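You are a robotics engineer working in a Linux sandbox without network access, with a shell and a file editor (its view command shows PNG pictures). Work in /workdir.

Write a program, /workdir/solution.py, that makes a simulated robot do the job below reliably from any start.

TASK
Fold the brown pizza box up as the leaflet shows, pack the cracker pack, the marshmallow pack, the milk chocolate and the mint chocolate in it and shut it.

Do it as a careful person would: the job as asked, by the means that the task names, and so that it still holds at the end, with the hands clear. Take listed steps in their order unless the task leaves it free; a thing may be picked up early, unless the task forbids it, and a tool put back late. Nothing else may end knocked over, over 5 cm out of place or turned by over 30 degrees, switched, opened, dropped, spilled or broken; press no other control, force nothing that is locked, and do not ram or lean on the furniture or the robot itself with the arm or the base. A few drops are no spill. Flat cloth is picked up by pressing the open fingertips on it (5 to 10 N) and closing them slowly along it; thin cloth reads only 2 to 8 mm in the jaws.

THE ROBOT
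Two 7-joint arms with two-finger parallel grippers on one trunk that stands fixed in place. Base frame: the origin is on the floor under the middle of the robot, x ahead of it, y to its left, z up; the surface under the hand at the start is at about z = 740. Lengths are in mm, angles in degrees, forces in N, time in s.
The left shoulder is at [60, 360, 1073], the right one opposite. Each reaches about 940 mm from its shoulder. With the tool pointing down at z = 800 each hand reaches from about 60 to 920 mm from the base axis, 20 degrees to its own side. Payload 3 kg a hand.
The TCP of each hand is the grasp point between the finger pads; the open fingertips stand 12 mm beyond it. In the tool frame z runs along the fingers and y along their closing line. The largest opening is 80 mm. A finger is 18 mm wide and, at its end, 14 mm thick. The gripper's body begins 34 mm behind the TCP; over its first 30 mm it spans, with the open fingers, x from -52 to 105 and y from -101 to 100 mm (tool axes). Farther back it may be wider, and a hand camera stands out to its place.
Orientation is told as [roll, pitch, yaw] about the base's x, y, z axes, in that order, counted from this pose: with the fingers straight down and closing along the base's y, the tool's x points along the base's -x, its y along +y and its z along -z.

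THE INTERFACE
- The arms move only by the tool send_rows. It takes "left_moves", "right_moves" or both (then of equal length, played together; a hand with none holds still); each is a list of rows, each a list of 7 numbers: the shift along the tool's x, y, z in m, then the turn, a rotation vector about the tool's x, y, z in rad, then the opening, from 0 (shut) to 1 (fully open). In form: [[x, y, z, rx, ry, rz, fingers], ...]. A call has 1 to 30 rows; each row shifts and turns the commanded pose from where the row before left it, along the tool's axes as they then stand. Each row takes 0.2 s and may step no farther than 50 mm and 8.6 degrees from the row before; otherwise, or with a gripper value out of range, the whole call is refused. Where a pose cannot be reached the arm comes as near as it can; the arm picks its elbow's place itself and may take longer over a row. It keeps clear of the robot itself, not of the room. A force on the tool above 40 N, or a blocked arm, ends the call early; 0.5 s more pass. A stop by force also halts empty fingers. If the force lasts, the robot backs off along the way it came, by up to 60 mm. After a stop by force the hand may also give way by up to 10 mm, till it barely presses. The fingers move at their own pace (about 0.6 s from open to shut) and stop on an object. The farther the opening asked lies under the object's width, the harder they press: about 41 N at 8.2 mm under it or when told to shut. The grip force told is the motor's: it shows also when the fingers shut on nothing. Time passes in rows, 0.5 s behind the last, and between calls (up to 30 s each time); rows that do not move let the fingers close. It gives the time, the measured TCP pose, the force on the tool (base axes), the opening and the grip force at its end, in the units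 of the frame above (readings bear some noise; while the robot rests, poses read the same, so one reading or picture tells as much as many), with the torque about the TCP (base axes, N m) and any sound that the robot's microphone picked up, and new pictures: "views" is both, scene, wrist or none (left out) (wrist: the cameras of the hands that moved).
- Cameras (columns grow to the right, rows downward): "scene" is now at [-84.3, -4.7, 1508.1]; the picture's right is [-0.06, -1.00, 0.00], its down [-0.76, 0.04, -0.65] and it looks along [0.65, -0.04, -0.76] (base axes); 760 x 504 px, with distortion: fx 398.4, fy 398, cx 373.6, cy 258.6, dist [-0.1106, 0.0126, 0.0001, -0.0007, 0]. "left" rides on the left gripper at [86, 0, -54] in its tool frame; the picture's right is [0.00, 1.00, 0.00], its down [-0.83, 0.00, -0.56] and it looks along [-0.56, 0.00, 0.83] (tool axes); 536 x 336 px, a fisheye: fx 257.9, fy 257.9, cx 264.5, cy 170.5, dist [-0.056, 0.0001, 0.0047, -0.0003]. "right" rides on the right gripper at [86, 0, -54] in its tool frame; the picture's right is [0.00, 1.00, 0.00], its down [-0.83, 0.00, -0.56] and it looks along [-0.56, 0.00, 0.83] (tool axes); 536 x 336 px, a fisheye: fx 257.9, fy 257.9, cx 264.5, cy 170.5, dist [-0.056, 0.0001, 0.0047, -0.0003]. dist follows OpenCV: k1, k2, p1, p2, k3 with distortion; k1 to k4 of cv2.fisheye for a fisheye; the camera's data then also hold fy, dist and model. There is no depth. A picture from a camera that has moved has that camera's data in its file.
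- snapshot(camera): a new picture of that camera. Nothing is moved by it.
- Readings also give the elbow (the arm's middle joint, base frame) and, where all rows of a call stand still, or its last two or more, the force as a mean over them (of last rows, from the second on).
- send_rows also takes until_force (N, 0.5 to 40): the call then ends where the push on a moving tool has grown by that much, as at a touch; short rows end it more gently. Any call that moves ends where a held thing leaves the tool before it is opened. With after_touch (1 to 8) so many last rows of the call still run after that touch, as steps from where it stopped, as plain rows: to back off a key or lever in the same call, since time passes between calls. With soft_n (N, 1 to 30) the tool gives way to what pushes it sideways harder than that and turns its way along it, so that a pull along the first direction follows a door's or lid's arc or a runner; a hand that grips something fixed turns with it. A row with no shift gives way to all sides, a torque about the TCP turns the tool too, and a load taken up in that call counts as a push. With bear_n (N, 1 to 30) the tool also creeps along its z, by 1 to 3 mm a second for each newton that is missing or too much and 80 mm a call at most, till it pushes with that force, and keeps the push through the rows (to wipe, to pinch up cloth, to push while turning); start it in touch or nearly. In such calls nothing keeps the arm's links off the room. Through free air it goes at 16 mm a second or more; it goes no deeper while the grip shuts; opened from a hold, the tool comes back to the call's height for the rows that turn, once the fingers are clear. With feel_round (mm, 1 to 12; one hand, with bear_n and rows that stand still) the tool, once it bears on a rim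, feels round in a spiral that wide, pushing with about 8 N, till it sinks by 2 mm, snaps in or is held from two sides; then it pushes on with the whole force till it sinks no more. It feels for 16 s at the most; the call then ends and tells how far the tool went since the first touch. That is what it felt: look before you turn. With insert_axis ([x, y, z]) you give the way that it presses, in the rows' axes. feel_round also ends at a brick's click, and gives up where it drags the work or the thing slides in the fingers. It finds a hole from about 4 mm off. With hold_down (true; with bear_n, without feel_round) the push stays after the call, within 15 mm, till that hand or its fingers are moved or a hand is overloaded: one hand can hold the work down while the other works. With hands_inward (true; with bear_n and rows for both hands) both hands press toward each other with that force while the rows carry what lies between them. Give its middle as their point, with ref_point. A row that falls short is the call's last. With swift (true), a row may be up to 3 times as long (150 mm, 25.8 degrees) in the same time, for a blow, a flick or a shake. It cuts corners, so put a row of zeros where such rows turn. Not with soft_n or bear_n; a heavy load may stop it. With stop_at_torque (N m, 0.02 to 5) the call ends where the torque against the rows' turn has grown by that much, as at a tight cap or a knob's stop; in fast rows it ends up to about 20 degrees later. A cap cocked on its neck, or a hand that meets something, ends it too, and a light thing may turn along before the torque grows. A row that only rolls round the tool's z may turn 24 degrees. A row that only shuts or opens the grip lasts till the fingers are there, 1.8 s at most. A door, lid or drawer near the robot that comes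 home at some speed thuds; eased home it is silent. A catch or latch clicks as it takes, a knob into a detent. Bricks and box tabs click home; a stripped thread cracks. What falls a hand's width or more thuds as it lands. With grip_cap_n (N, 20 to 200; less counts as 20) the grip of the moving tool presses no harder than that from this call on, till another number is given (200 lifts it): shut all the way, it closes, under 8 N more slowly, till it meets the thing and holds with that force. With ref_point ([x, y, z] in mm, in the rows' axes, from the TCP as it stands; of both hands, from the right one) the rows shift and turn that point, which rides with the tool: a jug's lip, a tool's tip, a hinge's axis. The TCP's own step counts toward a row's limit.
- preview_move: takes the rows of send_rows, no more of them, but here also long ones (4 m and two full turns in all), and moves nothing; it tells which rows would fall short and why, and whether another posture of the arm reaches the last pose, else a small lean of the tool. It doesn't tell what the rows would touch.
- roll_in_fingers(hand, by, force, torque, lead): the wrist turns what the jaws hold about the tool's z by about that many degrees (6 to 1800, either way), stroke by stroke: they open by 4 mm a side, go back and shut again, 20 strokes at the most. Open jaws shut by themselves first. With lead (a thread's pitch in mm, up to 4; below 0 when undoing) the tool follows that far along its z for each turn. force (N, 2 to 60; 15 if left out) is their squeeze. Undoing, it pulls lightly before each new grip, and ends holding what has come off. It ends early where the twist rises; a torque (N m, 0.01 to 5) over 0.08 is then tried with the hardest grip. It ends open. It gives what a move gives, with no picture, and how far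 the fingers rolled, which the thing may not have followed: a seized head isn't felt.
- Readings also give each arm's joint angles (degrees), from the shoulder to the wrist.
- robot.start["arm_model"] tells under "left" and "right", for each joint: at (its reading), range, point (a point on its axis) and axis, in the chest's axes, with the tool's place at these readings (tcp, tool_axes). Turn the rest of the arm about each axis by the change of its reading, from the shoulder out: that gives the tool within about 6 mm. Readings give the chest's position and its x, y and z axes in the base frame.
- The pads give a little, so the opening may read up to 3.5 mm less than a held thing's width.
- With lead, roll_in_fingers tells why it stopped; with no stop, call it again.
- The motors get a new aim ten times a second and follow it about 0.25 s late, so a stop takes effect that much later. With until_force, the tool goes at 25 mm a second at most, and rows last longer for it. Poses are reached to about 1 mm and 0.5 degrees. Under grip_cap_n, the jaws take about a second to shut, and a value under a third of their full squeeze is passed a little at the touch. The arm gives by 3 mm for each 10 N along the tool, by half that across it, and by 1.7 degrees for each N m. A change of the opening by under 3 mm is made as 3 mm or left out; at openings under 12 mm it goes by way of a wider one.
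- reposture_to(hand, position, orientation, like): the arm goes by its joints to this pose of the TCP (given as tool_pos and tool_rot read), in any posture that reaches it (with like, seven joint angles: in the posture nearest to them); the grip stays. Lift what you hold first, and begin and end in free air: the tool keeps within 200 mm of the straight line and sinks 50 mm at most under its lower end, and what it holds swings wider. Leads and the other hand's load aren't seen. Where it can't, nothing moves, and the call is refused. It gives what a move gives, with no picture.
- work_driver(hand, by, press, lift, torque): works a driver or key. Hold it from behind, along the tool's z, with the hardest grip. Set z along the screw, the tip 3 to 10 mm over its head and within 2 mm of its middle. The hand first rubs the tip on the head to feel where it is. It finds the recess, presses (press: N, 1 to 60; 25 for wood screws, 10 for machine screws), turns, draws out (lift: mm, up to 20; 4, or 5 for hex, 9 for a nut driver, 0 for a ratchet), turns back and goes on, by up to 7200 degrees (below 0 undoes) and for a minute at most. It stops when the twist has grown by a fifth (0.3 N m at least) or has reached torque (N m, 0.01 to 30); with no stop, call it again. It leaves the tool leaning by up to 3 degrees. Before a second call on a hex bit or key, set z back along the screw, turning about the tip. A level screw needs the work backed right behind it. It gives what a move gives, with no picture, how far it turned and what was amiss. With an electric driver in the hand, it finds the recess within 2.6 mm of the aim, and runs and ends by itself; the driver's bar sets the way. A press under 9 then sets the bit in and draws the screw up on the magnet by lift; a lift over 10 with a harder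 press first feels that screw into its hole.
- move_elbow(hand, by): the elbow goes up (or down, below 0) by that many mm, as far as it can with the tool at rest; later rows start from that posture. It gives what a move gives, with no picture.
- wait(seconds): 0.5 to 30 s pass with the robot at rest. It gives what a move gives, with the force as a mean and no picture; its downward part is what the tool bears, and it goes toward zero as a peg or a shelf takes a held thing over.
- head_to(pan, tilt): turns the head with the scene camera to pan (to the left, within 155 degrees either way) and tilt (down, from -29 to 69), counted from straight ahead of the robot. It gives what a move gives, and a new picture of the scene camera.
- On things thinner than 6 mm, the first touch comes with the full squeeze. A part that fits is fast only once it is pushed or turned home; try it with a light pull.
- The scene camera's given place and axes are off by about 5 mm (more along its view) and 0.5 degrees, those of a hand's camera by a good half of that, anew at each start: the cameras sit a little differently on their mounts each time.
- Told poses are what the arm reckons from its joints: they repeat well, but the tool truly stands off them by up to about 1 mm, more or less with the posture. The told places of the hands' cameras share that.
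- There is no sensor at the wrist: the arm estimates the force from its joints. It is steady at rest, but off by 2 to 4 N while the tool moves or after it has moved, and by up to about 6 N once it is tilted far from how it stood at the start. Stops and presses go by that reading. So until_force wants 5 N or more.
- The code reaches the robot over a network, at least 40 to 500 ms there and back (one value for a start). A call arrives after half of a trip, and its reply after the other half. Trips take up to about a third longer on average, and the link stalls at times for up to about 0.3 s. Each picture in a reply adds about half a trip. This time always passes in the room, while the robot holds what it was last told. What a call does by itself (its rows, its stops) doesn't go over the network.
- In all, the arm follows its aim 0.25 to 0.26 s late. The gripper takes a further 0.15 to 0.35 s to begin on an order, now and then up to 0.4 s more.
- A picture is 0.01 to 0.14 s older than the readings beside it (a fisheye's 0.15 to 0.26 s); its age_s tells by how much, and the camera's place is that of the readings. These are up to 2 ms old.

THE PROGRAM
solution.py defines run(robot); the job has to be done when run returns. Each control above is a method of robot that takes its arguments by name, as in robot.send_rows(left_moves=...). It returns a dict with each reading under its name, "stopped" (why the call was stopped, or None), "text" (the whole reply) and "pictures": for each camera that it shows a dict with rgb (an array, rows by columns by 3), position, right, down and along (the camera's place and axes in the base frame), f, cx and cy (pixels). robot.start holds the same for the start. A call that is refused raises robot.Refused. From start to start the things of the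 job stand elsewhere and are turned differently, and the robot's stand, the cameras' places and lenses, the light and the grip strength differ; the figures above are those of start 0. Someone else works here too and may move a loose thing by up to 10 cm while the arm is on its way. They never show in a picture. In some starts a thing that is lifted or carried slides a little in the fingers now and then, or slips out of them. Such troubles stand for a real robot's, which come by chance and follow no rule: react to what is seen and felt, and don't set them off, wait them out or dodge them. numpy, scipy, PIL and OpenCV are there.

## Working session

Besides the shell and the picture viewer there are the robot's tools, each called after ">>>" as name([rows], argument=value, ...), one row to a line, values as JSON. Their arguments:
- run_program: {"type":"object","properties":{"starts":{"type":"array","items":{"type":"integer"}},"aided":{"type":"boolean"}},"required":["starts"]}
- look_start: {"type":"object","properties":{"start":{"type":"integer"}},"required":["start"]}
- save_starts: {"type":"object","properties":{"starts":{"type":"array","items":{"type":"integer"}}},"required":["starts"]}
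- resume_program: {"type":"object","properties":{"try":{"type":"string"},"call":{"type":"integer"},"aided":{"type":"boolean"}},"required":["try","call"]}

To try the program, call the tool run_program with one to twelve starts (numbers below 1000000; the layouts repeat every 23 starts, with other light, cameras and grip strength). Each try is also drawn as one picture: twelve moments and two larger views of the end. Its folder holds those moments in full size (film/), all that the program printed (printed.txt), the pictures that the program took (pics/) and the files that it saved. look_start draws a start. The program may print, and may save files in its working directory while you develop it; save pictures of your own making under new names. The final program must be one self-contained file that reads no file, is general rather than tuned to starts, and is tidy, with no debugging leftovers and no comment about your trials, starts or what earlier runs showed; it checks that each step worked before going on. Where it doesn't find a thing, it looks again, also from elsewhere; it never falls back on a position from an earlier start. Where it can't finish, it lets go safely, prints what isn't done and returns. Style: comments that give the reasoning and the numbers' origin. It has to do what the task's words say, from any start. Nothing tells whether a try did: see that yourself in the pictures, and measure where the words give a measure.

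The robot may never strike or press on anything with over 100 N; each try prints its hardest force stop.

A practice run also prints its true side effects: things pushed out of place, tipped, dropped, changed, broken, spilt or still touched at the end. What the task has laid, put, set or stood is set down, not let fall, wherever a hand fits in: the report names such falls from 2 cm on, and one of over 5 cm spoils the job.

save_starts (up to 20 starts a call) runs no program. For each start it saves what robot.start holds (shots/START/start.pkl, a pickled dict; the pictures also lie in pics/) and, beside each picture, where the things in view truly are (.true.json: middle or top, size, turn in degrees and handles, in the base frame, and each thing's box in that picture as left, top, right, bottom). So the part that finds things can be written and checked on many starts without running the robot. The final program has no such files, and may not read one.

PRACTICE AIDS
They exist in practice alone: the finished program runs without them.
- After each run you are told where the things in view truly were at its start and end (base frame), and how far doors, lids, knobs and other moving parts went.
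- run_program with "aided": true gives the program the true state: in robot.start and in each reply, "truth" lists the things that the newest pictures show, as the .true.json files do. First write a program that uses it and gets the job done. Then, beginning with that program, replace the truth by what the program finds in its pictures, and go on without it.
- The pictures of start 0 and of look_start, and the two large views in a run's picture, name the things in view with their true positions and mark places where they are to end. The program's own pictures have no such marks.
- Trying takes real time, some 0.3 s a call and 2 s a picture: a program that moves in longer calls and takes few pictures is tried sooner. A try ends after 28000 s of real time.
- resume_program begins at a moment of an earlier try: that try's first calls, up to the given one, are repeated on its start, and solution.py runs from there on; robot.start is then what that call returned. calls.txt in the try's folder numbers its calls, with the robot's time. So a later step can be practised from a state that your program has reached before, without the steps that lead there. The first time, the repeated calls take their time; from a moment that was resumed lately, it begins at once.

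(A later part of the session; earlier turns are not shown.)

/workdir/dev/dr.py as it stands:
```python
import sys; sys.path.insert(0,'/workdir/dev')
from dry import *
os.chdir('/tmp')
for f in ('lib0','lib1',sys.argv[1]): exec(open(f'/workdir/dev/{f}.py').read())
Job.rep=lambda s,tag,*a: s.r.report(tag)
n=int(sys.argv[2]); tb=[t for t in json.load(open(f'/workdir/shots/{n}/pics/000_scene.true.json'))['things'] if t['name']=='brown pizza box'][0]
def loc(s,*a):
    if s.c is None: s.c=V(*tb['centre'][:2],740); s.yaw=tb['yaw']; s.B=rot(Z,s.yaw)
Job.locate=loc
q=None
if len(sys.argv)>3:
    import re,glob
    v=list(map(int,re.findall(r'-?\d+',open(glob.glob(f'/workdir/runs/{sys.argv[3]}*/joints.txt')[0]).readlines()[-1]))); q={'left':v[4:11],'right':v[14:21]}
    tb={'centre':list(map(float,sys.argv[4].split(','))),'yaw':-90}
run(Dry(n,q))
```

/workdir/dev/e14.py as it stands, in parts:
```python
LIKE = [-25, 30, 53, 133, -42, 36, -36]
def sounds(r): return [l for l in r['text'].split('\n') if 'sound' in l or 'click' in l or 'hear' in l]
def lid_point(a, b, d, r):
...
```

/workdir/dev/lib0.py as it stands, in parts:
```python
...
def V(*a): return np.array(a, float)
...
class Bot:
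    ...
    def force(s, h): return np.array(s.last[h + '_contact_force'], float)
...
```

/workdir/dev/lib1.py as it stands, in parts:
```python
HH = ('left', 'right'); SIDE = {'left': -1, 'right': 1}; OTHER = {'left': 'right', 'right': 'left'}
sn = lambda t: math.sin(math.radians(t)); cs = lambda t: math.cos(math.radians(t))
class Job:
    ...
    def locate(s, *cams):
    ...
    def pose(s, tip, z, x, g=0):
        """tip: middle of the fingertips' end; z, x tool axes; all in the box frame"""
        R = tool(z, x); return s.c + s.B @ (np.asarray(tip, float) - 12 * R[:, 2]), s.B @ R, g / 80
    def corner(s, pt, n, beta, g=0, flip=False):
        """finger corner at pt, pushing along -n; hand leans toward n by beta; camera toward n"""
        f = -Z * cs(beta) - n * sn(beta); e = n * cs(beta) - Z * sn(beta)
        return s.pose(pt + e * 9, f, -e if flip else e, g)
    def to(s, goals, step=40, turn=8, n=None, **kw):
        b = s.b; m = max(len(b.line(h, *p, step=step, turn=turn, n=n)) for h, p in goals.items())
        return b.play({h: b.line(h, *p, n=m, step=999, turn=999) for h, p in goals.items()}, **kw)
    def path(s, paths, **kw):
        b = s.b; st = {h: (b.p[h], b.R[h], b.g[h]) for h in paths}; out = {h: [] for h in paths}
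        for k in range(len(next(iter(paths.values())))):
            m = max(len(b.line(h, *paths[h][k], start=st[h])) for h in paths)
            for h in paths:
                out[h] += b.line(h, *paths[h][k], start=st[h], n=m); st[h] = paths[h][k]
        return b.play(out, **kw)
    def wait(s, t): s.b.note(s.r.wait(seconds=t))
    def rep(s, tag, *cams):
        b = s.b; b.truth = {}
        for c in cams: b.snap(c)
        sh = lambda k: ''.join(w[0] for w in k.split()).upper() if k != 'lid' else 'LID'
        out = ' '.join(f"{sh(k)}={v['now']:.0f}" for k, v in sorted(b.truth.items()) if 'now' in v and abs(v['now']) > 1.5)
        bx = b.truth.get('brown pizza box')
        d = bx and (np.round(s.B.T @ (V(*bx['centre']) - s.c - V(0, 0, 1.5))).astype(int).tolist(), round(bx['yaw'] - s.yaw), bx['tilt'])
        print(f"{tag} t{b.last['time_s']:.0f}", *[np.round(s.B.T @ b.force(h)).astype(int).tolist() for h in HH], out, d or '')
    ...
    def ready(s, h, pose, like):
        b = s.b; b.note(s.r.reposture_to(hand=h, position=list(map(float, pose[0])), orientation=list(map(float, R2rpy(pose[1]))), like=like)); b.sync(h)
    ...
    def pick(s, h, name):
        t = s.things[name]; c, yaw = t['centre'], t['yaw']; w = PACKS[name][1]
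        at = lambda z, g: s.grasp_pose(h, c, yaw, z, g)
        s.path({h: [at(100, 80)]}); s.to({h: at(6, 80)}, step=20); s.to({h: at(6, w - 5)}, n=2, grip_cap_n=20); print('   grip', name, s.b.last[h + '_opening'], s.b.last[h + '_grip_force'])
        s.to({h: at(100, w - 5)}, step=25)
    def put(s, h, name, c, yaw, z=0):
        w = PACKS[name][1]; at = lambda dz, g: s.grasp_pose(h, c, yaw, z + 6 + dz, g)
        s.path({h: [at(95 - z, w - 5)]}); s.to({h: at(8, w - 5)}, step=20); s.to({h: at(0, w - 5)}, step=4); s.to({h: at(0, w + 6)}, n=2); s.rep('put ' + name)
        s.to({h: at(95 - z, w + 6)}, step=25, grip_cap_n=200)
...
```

>>> resume_program(try="030_start17", call=148, aided=true)

```text
start 17: the program ran to its end; ended at 304 s after 75 calls; force stops 0; side effects: smores front is still touched; smores inner is still touched; picture: runs/032_start17/film.png
truly, at the start (base frame, mm): brown pizza box middle [447.0, -141.0, 741.0], turned -92.0 degrees; cracker pack middle [753.0, 64.0, 751.0], turned 23.0 degrees; brown pizza box inside top [449.0, -141.0, 743.0], turned -92.0 degrees; marshmallow pack middle [484.0, 157.0, 752.0], turned -56.0 degrees; milk chocolate middle [607.0, 43.0, 748.0], turned -151.0 degrees; mint chocolate middle [442.0, 52.0, 748.0], turned -12.0 degrees; brown pizza box right side middle [443.0, -244.0, 741.0], turned to 0.0 degrees (shut 90.0, open 0.0); brown pizza box right back ear middle [550.0, -248.0, 741.0], turned to 0.0 degrees (shut 90.0, open 0.0); brown pizza box back wall middle [555.0, -145.0, 741.0], turned to -0.0 degrees (shut 90.0, open 0.0); brown pizza box right front ear middle [333.0, -239.0, 741.0], turned to -0.0 degrees (shut 90.0, open 0.0); brown pizza box front wall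 middle [339.0, -136.0, 741.0], turned to -0.0 degrees (shut 90.0, open 0.0); brown pizza box right lid wing middle [657.0, -243.0, 741.0], turned to 0.0 degrees (shut 90.0, open 0.0); brown pizza box wall top middle [311.0, -135.0, 741.0], turned to -0.0 degrees (shut 90.0, open 0.0); brown pizza box left side middle [451.0, -38.0, 741.0], turned to 0.0 degrees (shut 90.0, open 0.0); brown pizza box lid middle [658.0, -150.0, 741.0], turned to 0.0 degrees (shut 90.0, open 0.0); brown pizza box inner wall middle [285.0, -134.0, 741.0], turned to -0.0 degrees (shut 90.0, open 0.0)
truly, at the end (base frame, mm): brown pizza box middle [452.0, -117.0, 742.0], turned -82.0 degrees; cracker pack middle [762.0, 230.0, 751.0], turned -1.0 degrees; brown pizza box inside top [453.0, -117.0, 743.0], turned -82.0 degrees; marshmallow pack middle [484.0, 157.0, 752.0], turned -56.0 degrees; milk chocolate middle [621.0, 230.0, 748.0], turned 180.0 degrees; mint chocolate middle [442.0, 52.0, 748.0], turned -12.0 degrees; brown pizza box front wall middle [368.0, -129.0, 766.0], turned to 89.5 degrees (shut 90.0, open 0.0); brown pizza box inner wall middle [375.0, -128.0, 766.0], turned to 94.0 degrees (shut 90.0, open 0.0); brown pizza box wall top middle [372.0, -128.0, 790.0], turned to 86.6 degrees (shut 90.0, open 0.0); brown pizza box left front ear middle [365.0, -79.0, 766.0], turned to 89.6 degrees (shut 90.0, open 0.0); brown pizza box lid flap middle [736.0, -79.0, 761.0], turned to 98.9 degrees (shut 90.0, open 0.0); brown pizza box right side middle [462.0, -196.0, 766.0], turned to 89.0 degrees (shut 90.0, open 0.0); brown pizza box left side middle [441.0, -39.0, 766.0], turned to 89.0 degrees (shut 90.0, open 0.0); brown pizza box lid middle [661.0, -89.0, 742.0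], turned to 0.1 degrees (shut 90.0, open 0.0); brown pizza box right lid wing middle [676.0, -177.0, 753.0], turned to 39.4 degrees (shut 90.0, open 0.0); brown pizza box left lid wing middle [652.0, 4.0, 742.0], turned to 1.2 degrees (shut 90.0, open 0.0)
truly, parts that move: brown pizza box right side turns from 90 (shut) to 0 (open) degrees: 0 at the start, 0 to 89 on the way, 89 at the end; brown pizza box right back ear turns from 90 (shut) to 0 (open) degrees: 0 at the start, 0 to 83.6 on the way, 83.5 at the end; brown pizza box back wall turns from 90 (shut) to 0 (open) degrees: -0 at the start, -0.2 to 0.1 on the way, 0 at the end; brown pizza box right front ear turns from 90 (shut) to 0 (open) degrees: -0 at the start, -0 to -0 on the way, -0 at the end; brown pizza box front wall turns from 90 (shut) to 0 (open) degrees: -0 at the start, -0 to 90.5 on the way, 89.5 at the end; brown pizza box right lid wing turns from 90 (shut) to 0 (open) degrees: 0 at the start, 0 to 97.9 on the way, 39.4 at the end; brown pizza box wall top turns from 90 (shut) to 0 (open) degrees: -0 at the start, -0 to 86.6 on the way, 86.6 at the end; brown pizza box left side turns from 90 (shut) to 0 (open) degrees: 0 at the start, 0 to 89 on the way, 89 at the end
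[ 490.7 -104.   740. ] -89.28679304263386
   grip cracker pack 54.6 10.7
put cracker pack t209 [-2, 0, 1] [1, 0, -1]  
   grip milk chocolate 29.3 21.4
put milk chocolate t223 [-1, 1, 2] [1, -1, -2]  
[ 490.6 -104.1  740. ] -89.39473689105701
lift t236 [-11, -1, 1] [9, -1, -1] LBE=87 LS=89 RBE=84 RS=89 ([1, 2, 2], 0, 1)
60 t242 [-12, 1, 1] [5, 0, 14] LBE=87 LLW=7 LS=89 RBE=84 RLW=98 RS=89 ([19, 3, 10], 0, 8)
sides t252 [-2, 0, 0] [1, -1, -1] LBE=87 LS=89 RBE=84 RLW=39 RS=89 ([9, -8, 0], 7, 0)
rest t255 [-1, 0, 1] [1, -1, -1] LBE=87 LS=89 RBE=84 RLW=39 RS=89 ([9, -8, 0], 7, 0)
[ 481.2 -113.   740. ] -82.13411659515454
clamp 9.2 t261 [-1, 0, 1] [1, -1, -2] FW=90 IW=94 LBE=87 LFE=90 LS=89 RBE=84 RLW=39 RS=89 WT=87 ([0, 0, 0], 0, 0)
[ 450.4 -117.3  740. ] -81.94385421770649
touch t272 [-1, -5, 2] [1, 5, 0] FW=90 IW=94 LFE=90 LS=89 RLW=39 RS=89 WT=87 ([1, -1, 0], 0, 0)
up t274 [-1, -6, 2] [1, 5, 0] FW=90 IW=94 LFE=90 LS=89 RLW=39 RS=89 WT=87 ([1, -1, 0], 0, 0)
lift t276 [-1, -10, 3] [1, 10, 0] FW=90 IW=94 LFE=90 LS=89 LID=2 RLW=39 RS=89 WT=87 ([0, -3, 0], 0, 0)
40 t279 [-1, -15, 3] [1, 14, -1] FW=90 IW=94 LFE=90 LS=89 LID=7 LF=2 RLW=39 RS=89 WT=86 ([1, -6, 0], 0, 0)
60 t281 [-2, -20, 4] [0, 23, 3] FW=90 IW=94 LFE=90 LS=89 LID=10 LF=6 RLW=39 RS=89 WT=86 ([1, -10, 0], 0, 0)
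rest t284 [-2, 0, 0] [0, 0, -1] FW=90 IW=94 LFE=90 LS=89 LF=23 RLW=39 RS=89 WT=87 ([0, 2, 0], 0, 0)
90 t289 [-1, -3, 0] [0, 3, 1] FW=90 IW=94 LFE=90 LS=89 LF=87 RLW=39 RS=89 WT=87 ([1, 0, 0], 0, 0)
peak t300 [-2, -1, 3] [1, 1, 2] FW=90 IW=94 LFE=90 LS=89 LF=168 RLW=39 RS=89 WT=87 ([0, 1, 0], 0, 0)
rest t304 [-2, -1, 2] [0, -1, -2] FW=90 IW=94 LFE=90 LS=89 LF=99 RLW=39 RS=89 WT=87 ([0, 2, 0], 0, 0)
```

```bash
cd /workdir
ls pics | head; ls runs/00[3-9]*/pics | head -60; grep -n "" runs/032_start17/calls.txt | sed -n 165,180p
```

```text
runs/003_start0/pics:
000_left.json
000_left.png
000_right.json
000_right.png
000_scene.json
000_scene.png
003_right.json
003_right.png
007_right.json
007_right.png
010_right.json
010_right.png
014_right.json
014_right.png
017_right.json
017_right.png
021_right.json
021_right.png
024_right.json
024_right.png
028_right.json
028_right.png
032_right.json
032_right.png
036_right.json
036_right.png
039_right.json
039_right.png
043_right.json
043_right.png
046_right.json
046_right.png
049_right.json
049_right.png
053_right.json
053_right.png
056_right.json
056_right.png
060_right.json
060_right.png

runs/004_start17/pics:
000_left.json
000_left.png
000_right.json
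000_right.png
000_scene.json
000_scene.png
007_left.json
007_left.png
008_scene.json
008_scene.png
011_left.json
011_left.png
012_scene.json
012_scene.png
015_left.json
015_left.png
016_scene.json
165:165 219.4 s send_rows
166:166 221.0 s send_rows
167:167 222.0 s send_rows
168:168 223.3 s send_rows
169:169 224.7 s send_rows
170:170 227.8 s send_rows
171:171 227.9 s snapshot
172:172 228.8 s send_rows
173:173 229.8 s send_rows
174:174 231.4 s send_rows
175:175 233.6 s send_rows
176:176 235.2 s send_rows
177:177 236.4 s send_rows
178:178 236.5 s snapshot
179:179 241.8 s send_rows
180:180 241.8 s snapshot
```

```bash
cd /workdir; python3 - <<'E'
import cv2,glob
im=cv2.imread('runs/032_start17/pics/171_scene.png'); print(im is None)
fs=sorted(glob.glob('runs/032_start17/pics/*right.png')); print(fs)
im=cv2.imread('shots/17/pics/000_scene.png')[50:190,290:470]
cv2.imwrite('/tmp/a.png',cv2.resize(im,None,fx=5,fy=5,interpolation=cv2.INTER_CUBIC))
E
ls runs/0[01]*/pics | grep -c png; ls runs | head -40
```

```text
True
['runs/032_start17/pics/242_right.png', 'runs/032_start17/pics/244_right.png', 'runs/032_start17/pics/246_right.png', 'runs/032_start17/pics/249_right.png', 'runs/032_start17/pics/251_right.png', 'runs/032_start17/pics/254_right.png', 'runs/032_start17/pics/257_right.png', 'runs/032_start17/pics/261_right.png', 'runs/032_start17/pics/264_right.png']
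327
003_start0
004_start17
005_start17
006_start17
007_start17
008_start17
009_start17
010_start17
011_start17
012_start17
013_start17
014_start17
015_start17
016_start17
017_start17
018_start17
019_start17
020_start17
021_start17
022_start12
023_start17
024_start17
025_start17
026_start17
027_start17
028_start17
029_start17
030_start17
031_start17
032_start17[ WARN:0@0.010] global loadsave.cpp:275 findDecoder imread_('runs/032_start17/pics/171_scene.png'): can't open/read file: check file path/integrity
```

View /tmp/a.png

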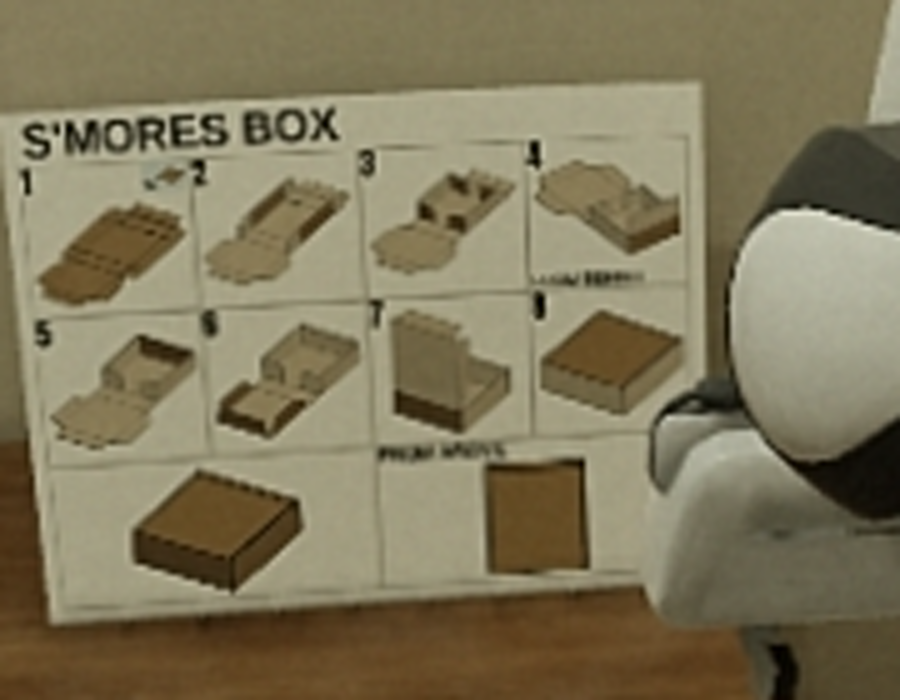

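```bash
cd /workdir; cat > dev/lib2.py <<'E'
def sounds(r): return [l for l in r['text'].split('\n') if 'sound' in l or 'click' in l or 'hear' in l]
def lid_point(a, b, d, r):
    """point d along the lid from its hinge, r off its inner side; back wall at a, lid crease at b"""
    e = a + b
    return 84 + 49 * cs(a) + d * cs(e) - r * sn(e), 1.5 + 49 * sn(a) + d * sn(e) + r * cs(e)
def clamp(s, h, x=0, dy=0, lean=0, z0=10):
    f = -Z * cs(lean) - X * SIDE[h] * sn(lean)
    at = lambda up, g: s.pose(V(x, -80.5, z0) - f * up, f, X * SIDE[h], g)
    s.path({h: [at(80, 30)]}); s.to({h: at(0, 30)}, step=15); s.to({h: at(0, 0)}, n=2); s.rep(f"clamp {s.b.last[h + '_opening']}", h)
    if dy: s.c = s.c + s.B @ V(0, dy, 0); s.to({h: at(0, 0)}, step=8)
    return at
def fold(s, N, X0, L, side, peak, hold):
    """N: hand -> outward direction"""
    b = s.b; H = list(N); cam = H[0]
    sc = lambda h, x, z, beta: s.corner(N[h] * x + side + Z * z, N[h], beta, flip=len(H) == 1)
    both = lambda *a, **k: s.to({h: sc(h, *a) for h in H}, **k)
    seq = lambda P: s.path({h: [sc(h, *a) for a in P] for h in H})
    push = lambda: np.mean([b.force(h) @ (s.B @ N[h]) for h in H])
    G = -6; E = X0 + L; soft = 3.5 if len(H) == 2 else 1.8
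    both(E + 4.5, 60, G); both(E + 4.5, 8, G); both(E + 3.5, 0.6, G, step=1.5); f0 = push()
    x = E + 0.5
    def squeeze(x, z, F):
        for _ in range(5):
            f = push() - f0; print('    x', round(x - E, 1), 'F', round(f, 1))
            if f > F - 2: break
            x -= (F - f) / soft; both(x, z, G, step=0.8)
        return x, f
    x, f = squeeze(x, 0.6, 9); both(x, 8, G, step=1.5); s.rep('up', cam)
    x, f = squeeze(x, 8, 24); s.rep('lift', cam)
    t0 = math.degrees(math.asin(7.4 / L)); k = f / (X0 + L * cs(t0) - x); print('    k', k)
    def arc(t):
        F = np.interp(t, [t0, 30], [f, 17]); T = np.interp(t, [t0, 20], [F * sn(t0), 4.5])
        return X0 + L * cs(t) - (F * cs(t) + T * sn(t)) / k, 0.6 + L * sn(t) - (F * sn(t) - T * cs(t)) / 3.3, G
    seq([arc(t) for t in np.arange(t0 + 2, 35, 2)]); s.rep('35', cam)
    seq([arc(t) for t in np.arange(36, 56, 2.5)]); s.rep('55', cam)
    def edge(t, dx, dz): return X0 + L * cs(t) + 1.5 * sn(t) - dx, 1.5 + L * sn(t) - 1.5 * cs(t) - dz
    seq([(*edge(t, -2, 1.5), 0) for t in np.arange(52, 21, -6)]); both(E + 8.5, 16, 0, step=6); s.rep('rest', cam)
    def face(t, r): return X0 + r * cs(t) + 1.5 * sn(t), 1.5 + r * sn(t) - 1.5 * cs(t)
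    def at(t): return (*(edge(t, 0, 11.5) if t < 90 else face(t, L - 11.5)), max(0, min(20, (t - 90) * 0.4, 178 - t)))
    both(E + 3.5, at(22)[1], 0, step=6)
    seq([at(t) for t in np.arange(22, peak + 1, 4)]); s.wait(hold); s.rep('peak', cam)
    seq([at(t) for t in np.arange(peak - 2, 0.45 * peak, -8)]); both(at(0.45 * peak)[0] + 8, 90, 0); s.rep('rest', cam)
def pack(s):
    for name, x, y, a, z in (('cracker pack', 0, 41.5, 0, 3), ('marshmallow pack', 0, -26.5, 90, 3), ('milk chocolate', 0, 41.5, 0, 25), ('mint chocolate', 0, -24, 90, 27)):
        s.pick('left', name); s.put('left', name, s.c + s.B @ V(x, y, 0), s.yaw + a, z)
def back_wall(s):
    h = 'right'
    held = clamp(s, 'left', -45, 0, 45, 35)
    def pinch(a, b, f, g=0, r=18):
        u = V(0, cs(a + b + f), sn(a + b + f))
        return s.pose(V(0, *lid_point(a, b, 159, 0)) + r * u, -u, X, g)
    s.path({h: [pinch(0, 0, 97, 30, 80)]}); s.to({h: pinch(0, 0, 97, 30)}, step=15); s.to({h: pinch(0, 0, 97)}, n=2); s.rep(f"pinch {s.b.last[h + '_opening']}", h)
    s.path({h: [pinch(*p) for p in np.linspace((0, 0, 97), (42, 10, 75), 14)[1:]]}); s.rep('up', h, 'scene')
    s.path({h: [pinch(*p) for p in np.linspace((42, 10, 75), (19, 0, 95), 7)[1:]]}); s.to({h: pinch(19, 0, 95, 30)}, n=2); s.to({h: pinch(19, 0, 95, 30, 70)}); s.rep('rest', h, 'scene')
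    def behind(a, b, gap=0):
        y, z = lid_point(a, b, 160.5, -1.5) if a + b < 90 else lid_point(a, b, 150, -1.5)
        return s.corner(V(0, y + gap, z - 10.5 * (a + b < 90)), Y, 0)
    s.path({h: [s.corner(V(0, 295, 135), Y, 0), s.corner(V(0, 295, 45), Y, 0), behind(15, 0, 3)]})
    for p, q in (((15, 0), (40, 14)), ((40, 14), (88, 15)), ((88, 15), (92, 50))):
        s.path({h: [behind(*k) for k in np.linspace(p, q, 12)[1:]]}); s.rep(q, h, 'scene')
    s.wait(2)
    s.path({h: [behind(*k) for k in np.linspace((92, 50), (45, 15), 10)[1:]] + [behind(45, 15, 40)]}); s.rep('rest', h, 'scene')
    s.to({'left': held(0, 30)}, n=2); s.to({'left': held(80, 30)}); s.rep('free', 'left', 'scene')
def shut(s, K, x=71, d=120, r=19):
    at = lambda h, x, a, b: s.corner(V(SIDE[h] * x, *lid_point(a, b, d, r)), X * SIDE[h], 40)
    s.to({h: at(h, 115, *K[0]) for h in HH}); s.to({h: at(h, x, *K[0]) for h in HH}, step=4); s.rep('grip', 'left', 'scene')
    for p, q in zip(K, K[1:]):
        s.path({h: [at(h, x, *k) for k in np.linspace(p, q, 10)[1:]] for h in HH}); s.rep(q, 'left', 'scene')
    s.to({h: at(h, 100, *K[-1]) for h in HH}, step=4); s.rep('rest', 'left', 'scene')
E
cat > dev/e17.py <<'E'
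def run(robot):
    s = Job(robot); s.locate('left', 'scene'); b = s.b; print(s.c, s.yaw)
    s.things = {'cracker pack': dict(centre=[762, 230], yaw=-1), 'marshmallow pack': dict(centre=[484, 157], yaw=-56), 'milk chocolate': dict(centre=[621, 230], yaw=0), 'mint chocolate': dict(centre=[442, 52], yaw=-12)}
    fold(s, {'left': -X, 'right': X}, 74.5, 40, Y * 227, 102, 1)
    s.locate('scene', 'left'); print(s.c, s.yaw)
    held = clamp(s, 'left', 0, -25); s.locate('scene', 'left'); print(s.c, s.yaw)
    fold(s, {'right': Y}, 292, 40, 0 * X, 170, 4)
    s.to({'left': held(0, 30)}, n=2); s.to({'left': held(90, 30), 'right': s.pose(V(200, 250, 120), -Z, X)})
    s.locate('scene', 'left'); print(s.c, s.yaw)
    pack(s)
    s.locate('scene', 'left'); print(s.c, s.yaw)
    back_wall(s)
E
sed -i "s/('lib0','lib1',sys.argv\[1\])/('lib0','lib1','lib2',sys.argv[1])/" dev/dr.py
cat dev/lib0.py dev/lib1.py dev/lib2.py dev/e17.py > solution.py; python3 - <<'E'
import re
s=open('/workdir/dev/dry.py').read()
print(s.count('_contact_force'))
E
sed 's/f = push() - f0;/f = 3 * (E + 0.5 - x);/' dev/lib2.py > /tmp/lib2d.py; cp dev/lib2.py /tmp/lib2.bak; cp /tmp/lib2d.py dev/lib2.py; python3 dev/dr.py e17 17 031 492,-104 2>&1 | grep -v '^    ' | cut -c1-150 | tail -32; cp /tmp/lib2.bak dev/lib2.py
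```

```text
1
rest           t  21 gap  113 (10, 10, [[719, 7, 783], [719, -215, 783]]) err 0 lim 32l2 [0, 66, 39, 73, -44, 56, -44] [-18, 53, 32, 95, -38, 44, -57]
peak           t  28 gap   60 (10, 10, [[719, -19, 782], [719, -189, 782]]) err 0 lim 30l2 [4, 69, 41, 67, -42, 56, -44] [-17, 54, 36, 93, -35, 44, -5
rest           t  32 gap   60 (10, 10, [[719, -20, 782], [719, -188, 782]]) err 0 lim 30l2 [0, 60, 42, 74, -41, 62, -44] [-20, 46, 37, 97, -34, 50, -5
[ 492. -104.  740.] -90
clamp 0.0      t  38 gap   76 (15, 23, [[514, -64, 842], [719, -224, 842]]) err 0 lim 43l2 [11, 48, 41, 114, -52, 38, -4] [-20, 46, 37, 97, -34, 50, -
[ 467. -104.  740.] -90
up             t  51 gap   82 (16, 29, [[386, -104, 762], [810, -104, 753]]) err 0 lim 28r2 [11, 46, 41, 117, -53, 37, -1] [9, 68, 17, 61, -23, 49, 29
lift           t  54 gap   95 (16, 25, [[386, -104, 762], [797, -104, 761]]) err 0 lim 32r2 [11, 46, 41, 117, -53, 37, -1] [9, 66, 17, 63, -23, 48, 30
35             t  57 gap   95 (16, 25, [[386, -104, 762], [797, -104, 762]]) err 0 lim 33r2 [11, 46, 41, 117, -53, 37, -1] [8, 64, 17, 65, -23, 48, 30
55             t  59 gap   95 (16, 25, [[386, -104, 762], [786, -104, 782]]) err 0 lim 35r2 [11, 46, 41, 117, -53, 37, -1] [8, 61, 17, 69, -23, 47, 31
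rest           t  63 gap   47 (16, 29, [[386, -104, 762], [817, -104, 768]]) err 0 lim 19r2 [11, 46, 41, 117, -53, 37, -1] [12, 80, 18, 35, -19, 67, 2
peak           t  78 gap   15 (15, 27, [[386, -104, 762], [742, -104, 759]]) err 83 lim 0r4 [11, 46, 41, 117, -53, 37, -1] [21, 99, 5, 6, -2, 103, 19]
rest           t  82 gap   18 (15, 27, [[386, -104, 762], [742, -104, 759]]) err 80 lim 0r2 [11, 46, 41, 117, -53, 37, -1] [17, 57, 4, 64, -3, 59, 21]
[ 467. -104.  740.] -90
   grip cracker pack 50.0 0
put cracker pa t 103 gap   81 (16, 24, [[508, -104, 853], [717, -304, 872]]) err 0 lim 41l2 [9, 55, 40, 100, -49, 45, -16] [-13, 35, 19, 102, -15, 46,
   grip marshmallow pack 47.0 0
put marshmallo t 119 gap   81 (16, 24, [[508, -104, 853], [717, -304, 872]]) err 0 lim 32l4 [21, 44, 29, 112, -37, 34, 75] [-13, 35, 19, 102, -15, 46,
   grip milk chocolate 25.0 0
put milk choco t 136 gap   81 (16, 24, [[508, -104, 853], [717, -304, 872]]) err 0 lim 45l7 [7, 53, 43, 101, -49, 47, -16] [-13, 35, 19, 102, -15, 46,
   grip mint chocolate 25.0 0
put mint choco t 151 gap   81 (16, 24, [[508, -104, 853], [717, -304, 872]]) err 0 lim 36l4 [18, 42, 32, 113, -37, 36, 74] [-13, 35, 19, 102, -15, 46,
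[ 467. -104.  740.] -90
clamp 0.0      t 159 gap  108 (16, 24, [[443, -104, 853], [717, -304, 872]]) err 18 lim 0l6 [13, 45, 18, 135, -59, -33, -7] [-13, 35, 19, 102, -15, 46
pinch 0.0      t 165 gap  149 (9, 23, [[386, -51, 783], [755, -104, 771]]) err 0 lim 0l6 [13, 45, 18, 135, -59, -33, -7] [8, 56, 15, 81, -23, 39, -56]
up             t 168 gap  115 (8, 8, [[386, -51, 783], [667, -104, 924]]) err 0 lim 0l6 [13, 45, 18, 135, -59, -33, -7] [36, 24, -17, 119, -61, 7, -9]
rest           t 173 gap  120 (8, 8, [[386, -51, 783], [682, -104, 912]]) err 0 lim 0l6 [13, 45, 18, 135, -59, -33, -7] [14, 33, 6, 107, -34, 20, -40]
(40, 14)       t 180 gap  153 (8, 8, [[386, -51, 783], [719, -104, 884]]) err 0 lim 0l6 [13, 45, 18, 135, -59, -33, -7] [-10, 41, 39, 94, -30, 56, -14
(88, 15)       t 183 gap  118 (9, 17, [[386, -51, 783], [529, -104, 949]]) err 0 lim 0l6 [13, 45, 18, 135, -59, -33, -7] [-25, 12, 54, 129, -14, 45, -
(92, 50)       t 186 gap   44 (13, 0, [[386, -51, 783], [441, -104, 896]]) err 0 lim 0l6 [13, 45, 18, 135, -59, -33, -7] [-25, 5, 58, 145, -8, 32, -14
rest           t 191 gap   63 (14, 0, [[386, -51, 783], [462, -104, 913]]) err 0 lim 0l6 [13, 45, 18, 135, -59, -33, -7] [-9, 44, 40, 87, -31, 60, -14
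free           t 194 gap  220 (9, 0, [[386, 6, 840], [716, -104, 916]]) err 0 lim 0l6 [2, 34, 21, 142, -75, -32, 4] [-9, 44, 40, 87, -31, 60, -142]
```

```bash
cd /workdir; python3 - <<'E'
s=open('dev/lib2.py').read()
s=s.replace("max(0, min(20, (t - 90) * 0.4, 178 - t)))","np.clip((t - 90) * 0.4, 0, 20) if len(H) == 2 else -3)")
s=s.replace("    s.path({h: [at(80, 30)]}); s.to({h: at(0, 30)}, step=15)","    s.ready(h, at(80, 30), LIKE); s.to({h: at(60, 30)}); s.to({h: at(0, 30)}, step=15)")
s=s.replace("f = push() - f0;","f = 3 * (E + 0.5 - x) if getattr(s.r, 'dry', 0) == True else push() - f0;")
s="LIKE = [-25, 30, 53, 133, -42, 36, -36]\n"+s
s=s.replace("both(E + 8.5, 16, 0, step=6)","both(E + 5.5, 16, 0, step=6)")
open('dev/lib2.py','w').write(s)
E
python3 dev/dr.py e17 17 031 492,-104 2>&1 | grep -v '^    ' | cut -c1-150 | tail -32 | grep -v -e grip -e put;  cat dev/lib0.py dev/lib1.py dev/lib2.py dev/e17.py > solution.py
```

```text
rest           t  21 gap  113 (10, 10, [[719, 7, 783], [719, -215, 783]]) err 0 lim 32l2 [1, 67, 39, 72, -44, 56, -43] [-18, 53, 32, 94, -38, 44, -57]
peak           t  28 gap   60 (10, 10, [[719, -19, 782], [719, -189, 782]]) err 0 lim 30l2 [4, 69, 41, 67, -42, 56, -44] [-17, 54, 36, 93, -35, 44, -5
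rest           t  32 gap   60 (10, 10, [[719, -20, 782], [719, -188, 782]]) err 0 lim 30l2 [0, 60, 42, 74, -41, 62, -44] [-20, 46, 37, 97, -34, 50, -5
[ 492. -104.  740.] -90
clamp 0.0      t  39 gap   46 (15, 23, [[412, -104, 842], [719, -224, 842]]) err 0 lim 39l2 [11, 47, 41, 114, -51, 38, -4] [-20, 46, 37, 97, -34, 50, 
[ 467. -104.  740.] -90
up             t  52 gap   82 (16, 29, [[386, -104, 762], [810, -104, 753]]) err 0 lim 28r2 [12, 46, 41, 118, -52, 36, -1] [9, 68, 17, 61, -23, 49, 29
lift           t  55 gap   95 (16, 25, [[386, -104, 762], [797, -104, 761]]) err 0 lim 32r2 [12, 46, 41, 118, -52, 36, -1] [9, 66, 17, 63, -23, 48, 30
35             t  58 gap   95 (16, 25, [[386, -104, 762], [797, -104, 762]]) err 0 lim 33r2 [12, 46, 41, 118, -52, 36, -1] [8, 64, 17, 65, -23, 48, 30
55             t  60 gap   95 (16, 25, [[386, -104, 762], [786, -104, 782]]) err 0 lim 35r2 [12, 46, 41, 118, -52, 36, -1] [8, 61, 17, 69, -23, 47, 31
rest           t  64 gap   55 (16, 29, [[386, -104, 762], [814, -104, 768]]) err 0 lim 22r2 [12, 46, 41, 118, -52, 36, -1] [11, 77, 18, 40, -19, 65, 2
peak           t  79 gap   53 (16, 29, [[386, -104, 762], [812, -104, 756]]) err 0 lim 21r2 [12, 46, 41, 118, -52, 36, -1] [7, 57, 18, 81, -23, 43, 33
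rest           t  83 gap   75 (16, 25, [[386, -104, 762], [740, -104, 761]]) err 0 lim 38r2 [12, 46, 41, 118, -52, 36, -1] [7, 59, 20, 63, -19, 61, 28
[ 467. -104.  740.] -90
[ 467. -104.  740.] -90
clamp 0.0      t 161 gap  126 (16, 24, [[443, -104, 853], [717, -304, 872]]) err 0 lim 10l6 [-7, 52, 40, 141, -34, -23, -40] [-28, 40, 37, 101, -31, 5
pinch 0.0      t 166 gap  158 (9, 23, [[386, -51, 783], [755, -104, 771]]) err 0 lim 10l6 [-7, 52, 40, 141, -34, -23, -40] [-2, 60, 30, 80, -41, 44, -
up             t 169 gap  115 (8, 8, [[386, -51, 783], [667, -104, 924]]) err 0 lim 10l6 [-7, 52, 40, 141, -34, -23, -40] [7, 24, 14, 117, -77, 16, -1
rest           t 174 gap  120 (8, 8, [[386, -51, 783], [682, -104, 912]]) err 0 lim 10l6 [-7, 52, 40, 141, -34, -23, -40] [-2, 37, 25, 105, -52, 26, -
(40, 14)       t 181 gap  153 (8, 8, [[386, -51, 783], [719, -104, 884]]) err 0 lim 10l6 [-7, 52, 40, 141, -34, -23, -40] [-19, 48, 52, 93, -43, 61, -
(88, 15)       t 184 gap  118 (9, 17, [[386, -51, 783], [529, -104, 949]]) err 0 lim 10l6 [-7, 52, 40, 141, -34, -23, -40] [-43, 25, 74, 127, -32, 50,
(92, 50)       t 188 gap   44 (13, 0, [[386, -51, 783], [441, -104, 896]]) err 0 lim 10l6 [-7, 52, 40, 141, -34, -23, -40] [-49, 19, 79, 144, -32, 37,
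rest           t 192 gap   63 (14, 0, [[386, -51, 783], [462, -104, 913]]) err 0 lim 10l6 [-7, 52, 40, 141, -34, -23, -40] [-17, 50, 51, 86, -42, 64, 
free           t 195 gap  220 (9, 0, [[386, 6, 840], [716, -104, 916]]) err 0 lim 10l6 [-27, 44, 51, 150, -43, -16, -36] [-17, 50, 51, 86, -42, 64, -1
```

>>> resume_program(try="032_start17", call=171, aided=true)

```text
start 17: the program ran to its end; ended at 422 s after 143 calls; force stops 0; side effects: none; picture: runs/033_start17/film.png
truly, at the start (base frame, mm): brown pizza box middle [447.0, -141.0, 741.0], turned -92.0 degrees; cracker pack middle [753.0, 64.0, 751.0], turned 23.0 degrees; brown pizza box inside top [449.0, -141.0, 743.0], turned -92.0 degrees; marshmallow pack middle [484.0, 157.0, 752.0], turned -56.0 degrees; milk chocolate middle [607.0, 43.0, 748.0], turned -151.0 degrees; mint chocolate middle [442.0, 52.0, 748.0], turned -12.0 degrees; brown pizza box right side middle [443.0, -244.0, 741.0], turned to 0.0 degrees (shut 90.0, open 0.0); brown pizza box right back ear middle [550.0, -248.0, 741.0], turned to 0.0 degrees (shut 90.0, open 0.0); brown pizza box back wall middle [555.0, -145.0, 741.0], turned to -0.0 degrees (shut 90.0, open 0.0); brown pizza box right front ear middle [333.0, -239.0, 741.0], turned to -0.0 degrees (shut 90.0, open 0.0); brown pizza box front wall middle [339.0, -136.0, 741.0], turned to -0.0 degrees (shut 90.0, open 0.0); brown pizza box right lid wing middle [657.0, -243.0, 741.0], turned to 0.0 degrees (shut 90.0, open 0.0); brown pizza box wall top middle [311.0, -135.0, 741.0], turned to -0.0 degrees (shut 90.0, open 0.0); brown pizza box left side middle [451.0, -38.0, 741.0], turned to 0.0 degrees (shut 90.0, open 0.0); brown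 pizza box lid middle [658.0, -150.0, 741.0], turned to 0.0 degrees (shut 90.0, open 0.0); brown pizza box inner wall middle [285.0, -134.0, 741.0], turned to -0.0 degrees (shut 90.0, open 0.0)
truly, at the end (base frame, mm): brown pizza box middle [465.0, -99.0, 741.0], turned -89.0 degrees; cracker pack middle [506.0, -99.0, 754.0], turned -89.0 degrees; brown pizza box inside top [467.0, -99.0, 743.0], turned -89.0 degrees; marshmallow pack middle [438.0, -100.0, 755.0], turned 1.0 degrees; milk chocolate middle [506.0, -99.0, 773.0], turned 91.0 degrees; mint chocolate middle [441.0, -99.0, 775.0], turned 1.0 degrees; brown pizza box left front ear middle [384.0, -50.0, 766.0], turned to 89.6 degrees (shut 90.0, open 0.0); brown pizza box left side middle [464.0, -19.0, 766.0], turned to 89.0 degrees (shut 90.0, open 0.0); brown pizza box wall top middle [384.0, -100.0, 790.0], turned to 85.0 degrees (shut 90.0, open 0.0); brown pizza box inner wall middle [388.0, -100.0, 766.0], turned to 94.1 degrees (shut 90.0, open 0.0); brown pizza box front wall middle [381.0, -100.0, 766.0], turned to 89.4 degrees (shut 90.0, open 0.0); brown pizza box lid flap middle [748.0, -95.0, 791.0], turned to 97.4 degrees (shut 90.0, open 0.0); brown pizza box lid middle [675.0, -96.0, 761.0], turned to -1.2 degrees (shut 90.0, open 0.0); brown pizza box right lid wing middle [677.0, -182.0, 775.0], turned to 50.2 degrees (shut 90.0, open 0.0); brown pizza box left lid wing middle [675.0, -11.0, 776.0], turned to 55.6 degrees (shut 90.0, open 0.0); brown pizza box left back ear middle [547.0, -45.0, 766.0], turned to 86.9 degrees (shut 90.0, open 0.0)
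truly, parts that move: brown pizza box right side turns from 90 (shut) to 0 (open) degrees: 0 at the start, 0 to 89.1 on the way, 89 at the end; brown pizza box right back ear turns from 90 (shut) to 0 (open) degrees: 0 at the start, 0 to 84 on the way, 84 at the end; brown pizza box back wall turns from 90 (shut) to 0 (open) degrees: -0 at the start, -0.1 to 9.5 on the way, 9.5 at the end; brown pizza box right front ear turns from 90 (shut) to 0 (open) degrees: -0 at the start, -0 to -0 on the way, -0 at the end; brown pizza box front wall turns from 90 (shut) to 0 (open) degrees: -0 at the start, -0 to 90.5 on the way, 89.4 at the end; brown pizza box right lid wing turns from 90 (shut) to 0 (open) degrees: 0 at the start, 0 to 93.9 on the way, 50.2 at the end; brown pizza box wall top turns from 90 (shut) to 0 (open) degrees: -0 at the start, -0 to 86.2 on the way, 85 at the end; brown pizza box left side turns from 90 (shut) to 0 (open) degrees: 0 at the start, 0 to 89.1 on the way, 89 at the end
 -1] FW=90 IW=94 LBE=87 LFE=90 LS=89 RBE=84 RLW=50 RS=89 WT=86 ([-1, -1, 0], 0, 0)
[ 465.  -102.9  740. ] -89.0267928488393
    x 0.5 F 0.0
    x -4.5 F 6.5
    x -5.9 F 7.9
up t280 [-1, -7, 1] [0, 5, -1] FW=90 IW=94 LBE=87 LFE=90 LLW=56 LS=89 LID=2 RLW=50 RS=89 WT=86 ([0, -1, 0], 0, 0)
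    x -5.9 F 6.2
    x -15.8 F 18.7
    x -18.7 F 20.0
    x -21.0 F 21.5
    x -22.3 F 23.8
lift t287 [-3, -19, 3] [0, 23, 4] FW=90 IW=94 LBE=87 LFE=90 LLW=56 LS=89 LF=24 RLW=50 RS=89 WT=86 ([1, -8, 0], 0, 0)
    k 1.0995581082502153
35 t290 [-1, -13, 3] [0, 13, 6] FW=90 IW=94 LBE=87 LFE=90 LLW=56 LS=89 LF=44 RLW=50 RS=89 WT=86 ([1, -5, 0], 0, 0)
55 t292 [0, -11, 3] [1, 8, 5] FW=90 IW=94 LFE=90 LLW=56 LS=89 LF=60 RLW=50 RS=89 WT=86 ([1, -3, 0], 0, 0)
rest t295 [-1, 0, 1] [0, 0, -2] FW=90 IW=94 LBE=87 LFE=90 LLW=56 LS=89 LF=27 RLW=50 RS=89 WT=86 ([0, 2, 0], 0, 0)
peak t310 [-2, 1, 1] [0, -1, 1] FW=90 IW=94 LFE=90 LLW=56 LS=89 LF=167 RLW=50 RS=89 WT=86 ([0, 2, 0], 0, 0)
rest t314 [-2, 1, 1] [1, 0, -2] FW=90 IW=94 LFE=90 LLW=56 LS=89 LF=97 RLW=50 RS=89 WT=86 ([0, 2, 0], 0, 0)
[ 465.  -102.5  740. ] -89.11410908566033
   grip cracker pack 54.6 10.5
put cracker pack t334 [-2, 1, 0] [-1, -2, -1]  
   grip marshmallow pack 51.5 10.7
put marshmallow pack t348 [-2, 0, 1] [0, -1, -1]  
   grip milk chocolate 29.5 21.2
put milk chocolate t364 [-1, -1, 1] [0, -1, -2]  
   grip mint chocolate 29.3 21.6
put mint chocolate t378 [-2, 0, 1] [0, 0, 0]  
[ 465.  -102.5  740. ] -89.11410908566033
clamp 9.5 t387 [-2, -1, 1] [0, 0, -1] FW=90 LFE=90 LLW=56 LS=89 LF=97 RLW=50 RS=89 WT=86 ([-3, 0, 0], -1, 0)
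pinch 2.6 t392 [-2, 2, 0] [0, -2, -1] FW=90 LBE=87 LFE=90 LLW=56 LS=89 LF=96 RLW=50 RS=89 WT=86 ([-3, 1, 0], 0, 0)
up t396 [0, -3, 2] [1, 0, -2] FW=90 LBE=87 LFE=90 LLW=56 LS=89 LID=12 LF=75 RLW=50 RS=89 WT=86 ([-4, 0, 2], -1, 1)
rest t401 [-2, -1, 1] [0, -1, -1] FW=90 LBE=87 LFE=90 LLW=56 LS=89 LF=94 RBE=84 RLW=50 RS=89 WT=86 ([-4, 0, 0], 0, 0)
(40, 14) t408 [-2, -1, 1] [0, 0, -2] FW=90 IW=95 LFE=90 LLW=56 LS=89 LF=97 RLW=50 RS=89 WT=86 ([-4, 0, 0], 0, 0)
(88, 15) t411 [-2, -1, 1] [1, -1, -1] BW=10 FW=90 IW=95 LBE=87 LFE=90 LS=89 RBE=84 RS=89 WT=86 ([-4, 0, 0], 0, 0)
(92, 50) t414 [-2, -1, 1] [2, 0, -1] BW=10 FW=90 IW=95 LBE=87 LFE=90 LS=89 RBE=84 RS=89 WT=86 ([-4, 0, 0], 0, 0)
rest t419 [-2, -1, 2] [0, 0, 0] FW=90 IW=95 LBE=87 LFE=90 LS=89 LF=97 RLW=50 RS=89 WT=86 ([-4, 0, 0], 0, 0)
free t422 [-1, -1, 0] [1, 0, -1] FW=89 IW=94 LBE=87 LFE=90 LLW=56 LS=89 LF=97 RLW=50 WT=85 ([-4, 0, 0], 0, 0)
```

```bash
cd /workdir; head -22 runs/033_start17/printed.txt | cut -c1-150; awk '$2>399 && $2<403' runs/033_start17/calls.txt
cat > dev/e18.py <<'E'
def run(robot):
    s = Job(robot); s.locate('left', 'scene'); b = s.b; print(s.c, s.yaw); h = 'right'
    f = -Z * cs(45) + X * sn(45)
    held = lambda up, g: s.pose(V(-45, -80.5, 35) - f * up, f, -X, g)
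    b.g['left'] = 0
    def behind(a, b, gap=0):
        y, z = lid_point(a, b, 160.5, -1.5) if a + b < 90 else lid_point(a, b, 150, -1.5)
        return s.corner(V(0, y + gap, z - 10.5 * (a + b < 90)), Y, 0)
    s.path({h: [s.corner(V(0, 298, 135), Y, 0), behind(6, 0, 6)]})
    for p, q in (((6, 0), (40, 14)), ((40, 14), (88, 15)), ((88, 15), (92, 50))):
        s.path({h: [behind(*k) for k in np.linspace(p, q, 12)[1:]]}); s.rep(q, h, 'scene', 'left')
    s.wait(2)
    s.path({h: [behind(*k) for k in np.linspace((92, 50), (45, 15), 10)[1:]] + [behind(45, 15, 40)]}); s.rep('rest', h, 'scene')
    s.to({'left': held(0, 30)}, n=2); s.to({'left': held(80, 30)}); s.rep('free', 'left', 'scene')
    s.to({h: s.corner(V(170, 200, 220), X, 20)})
    s.locate('left', 'right', 'scene'); print(s.c, s.yaw)
    s.to({'left': s.corner(V(-170, 0, 170), -X, 40)})
    shut(s, [(52, 24), (84, 42), (86, 55), (86, 66), (86, 78)])
E
cat dev/lib0.py dev/lib1.py dev/lib2.py dev/e18.py > solution.py
```

```text
[ 490.6 -104.1  740. ] -89.39473689105701
    x 0.5 F 0.0
    x -2.1 F 3.6
    x -3.6 F 6.6
    x -4.3 F 8.0
up t237 [-9, 0, 0] [7, -1, -1] LBE=87 LS=89 RBE=84 RS=89 ([0, 2, 2], 0, 2)
    x -4.3 F 7.6
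    x -9.0 F 14.6
    x -11.7 F 20.4
    x -12.7 F 21.9
    x -13.3 F 23.0
lift t242 [-24, 0, 2] [23, -2, 0] LBE=87 LLW=8 LS=89 RBE=84 RLW=9 RS=89 ([-2, 3, 0], -1, 0)
    k 1.8278454818795258
35 t245 [-18, -3, 6] [20, -3, 6] LBE=87 LLW=36 LS=89 RBE=84 RLW=34 RS=89 ([0, 3, 0], -1, 0)
55 t247 [-12, 2, 9] [13, -6, 10] LBE=87 LLW=56 LS=89 RBE=84 RLW=58 RS=89 ([0, 3, 0], -1, 0)
rest t250 [0, 1, 0] [2, 0, -1] LBE=87 LLW=25 LS=89 RBE=84 RLW=26 RS=89 ([0, 2, 0], 0, 0)
peak t258 [-7, 1, 1] [5, 0, -2] LBE=87 LLW=104 LS=89 RBE=84 RLW=94 RS=89 ([-4, 3, 0], -1, 0)
rest t261 [-1, 0, 1] [1, -1, -2] LBE=87 LLW=56 LS=89 RBE=84 RLW=50 RS=89 ([-1, 2, 0], 0, 0)
[ 491.6 -102.9  740. ] -89.36980661474865
clamp 9.2 t267 [-1, -1, 2] [0, -1, -1] FW=90 IW=94 LBE=87 LFE=90 LS=89 RBE=84 RLW=50 RS=89 WT=86 ([-1, -1, 0], 0, 0)
[ 465.  -102.9  740. ] -89.0267928488393
    x 0.5 F 0.0
293 399.7 s send_rows
294 400.7 s send_rows
295 400.8 s snapshot
296 400.9 s snapshot
```

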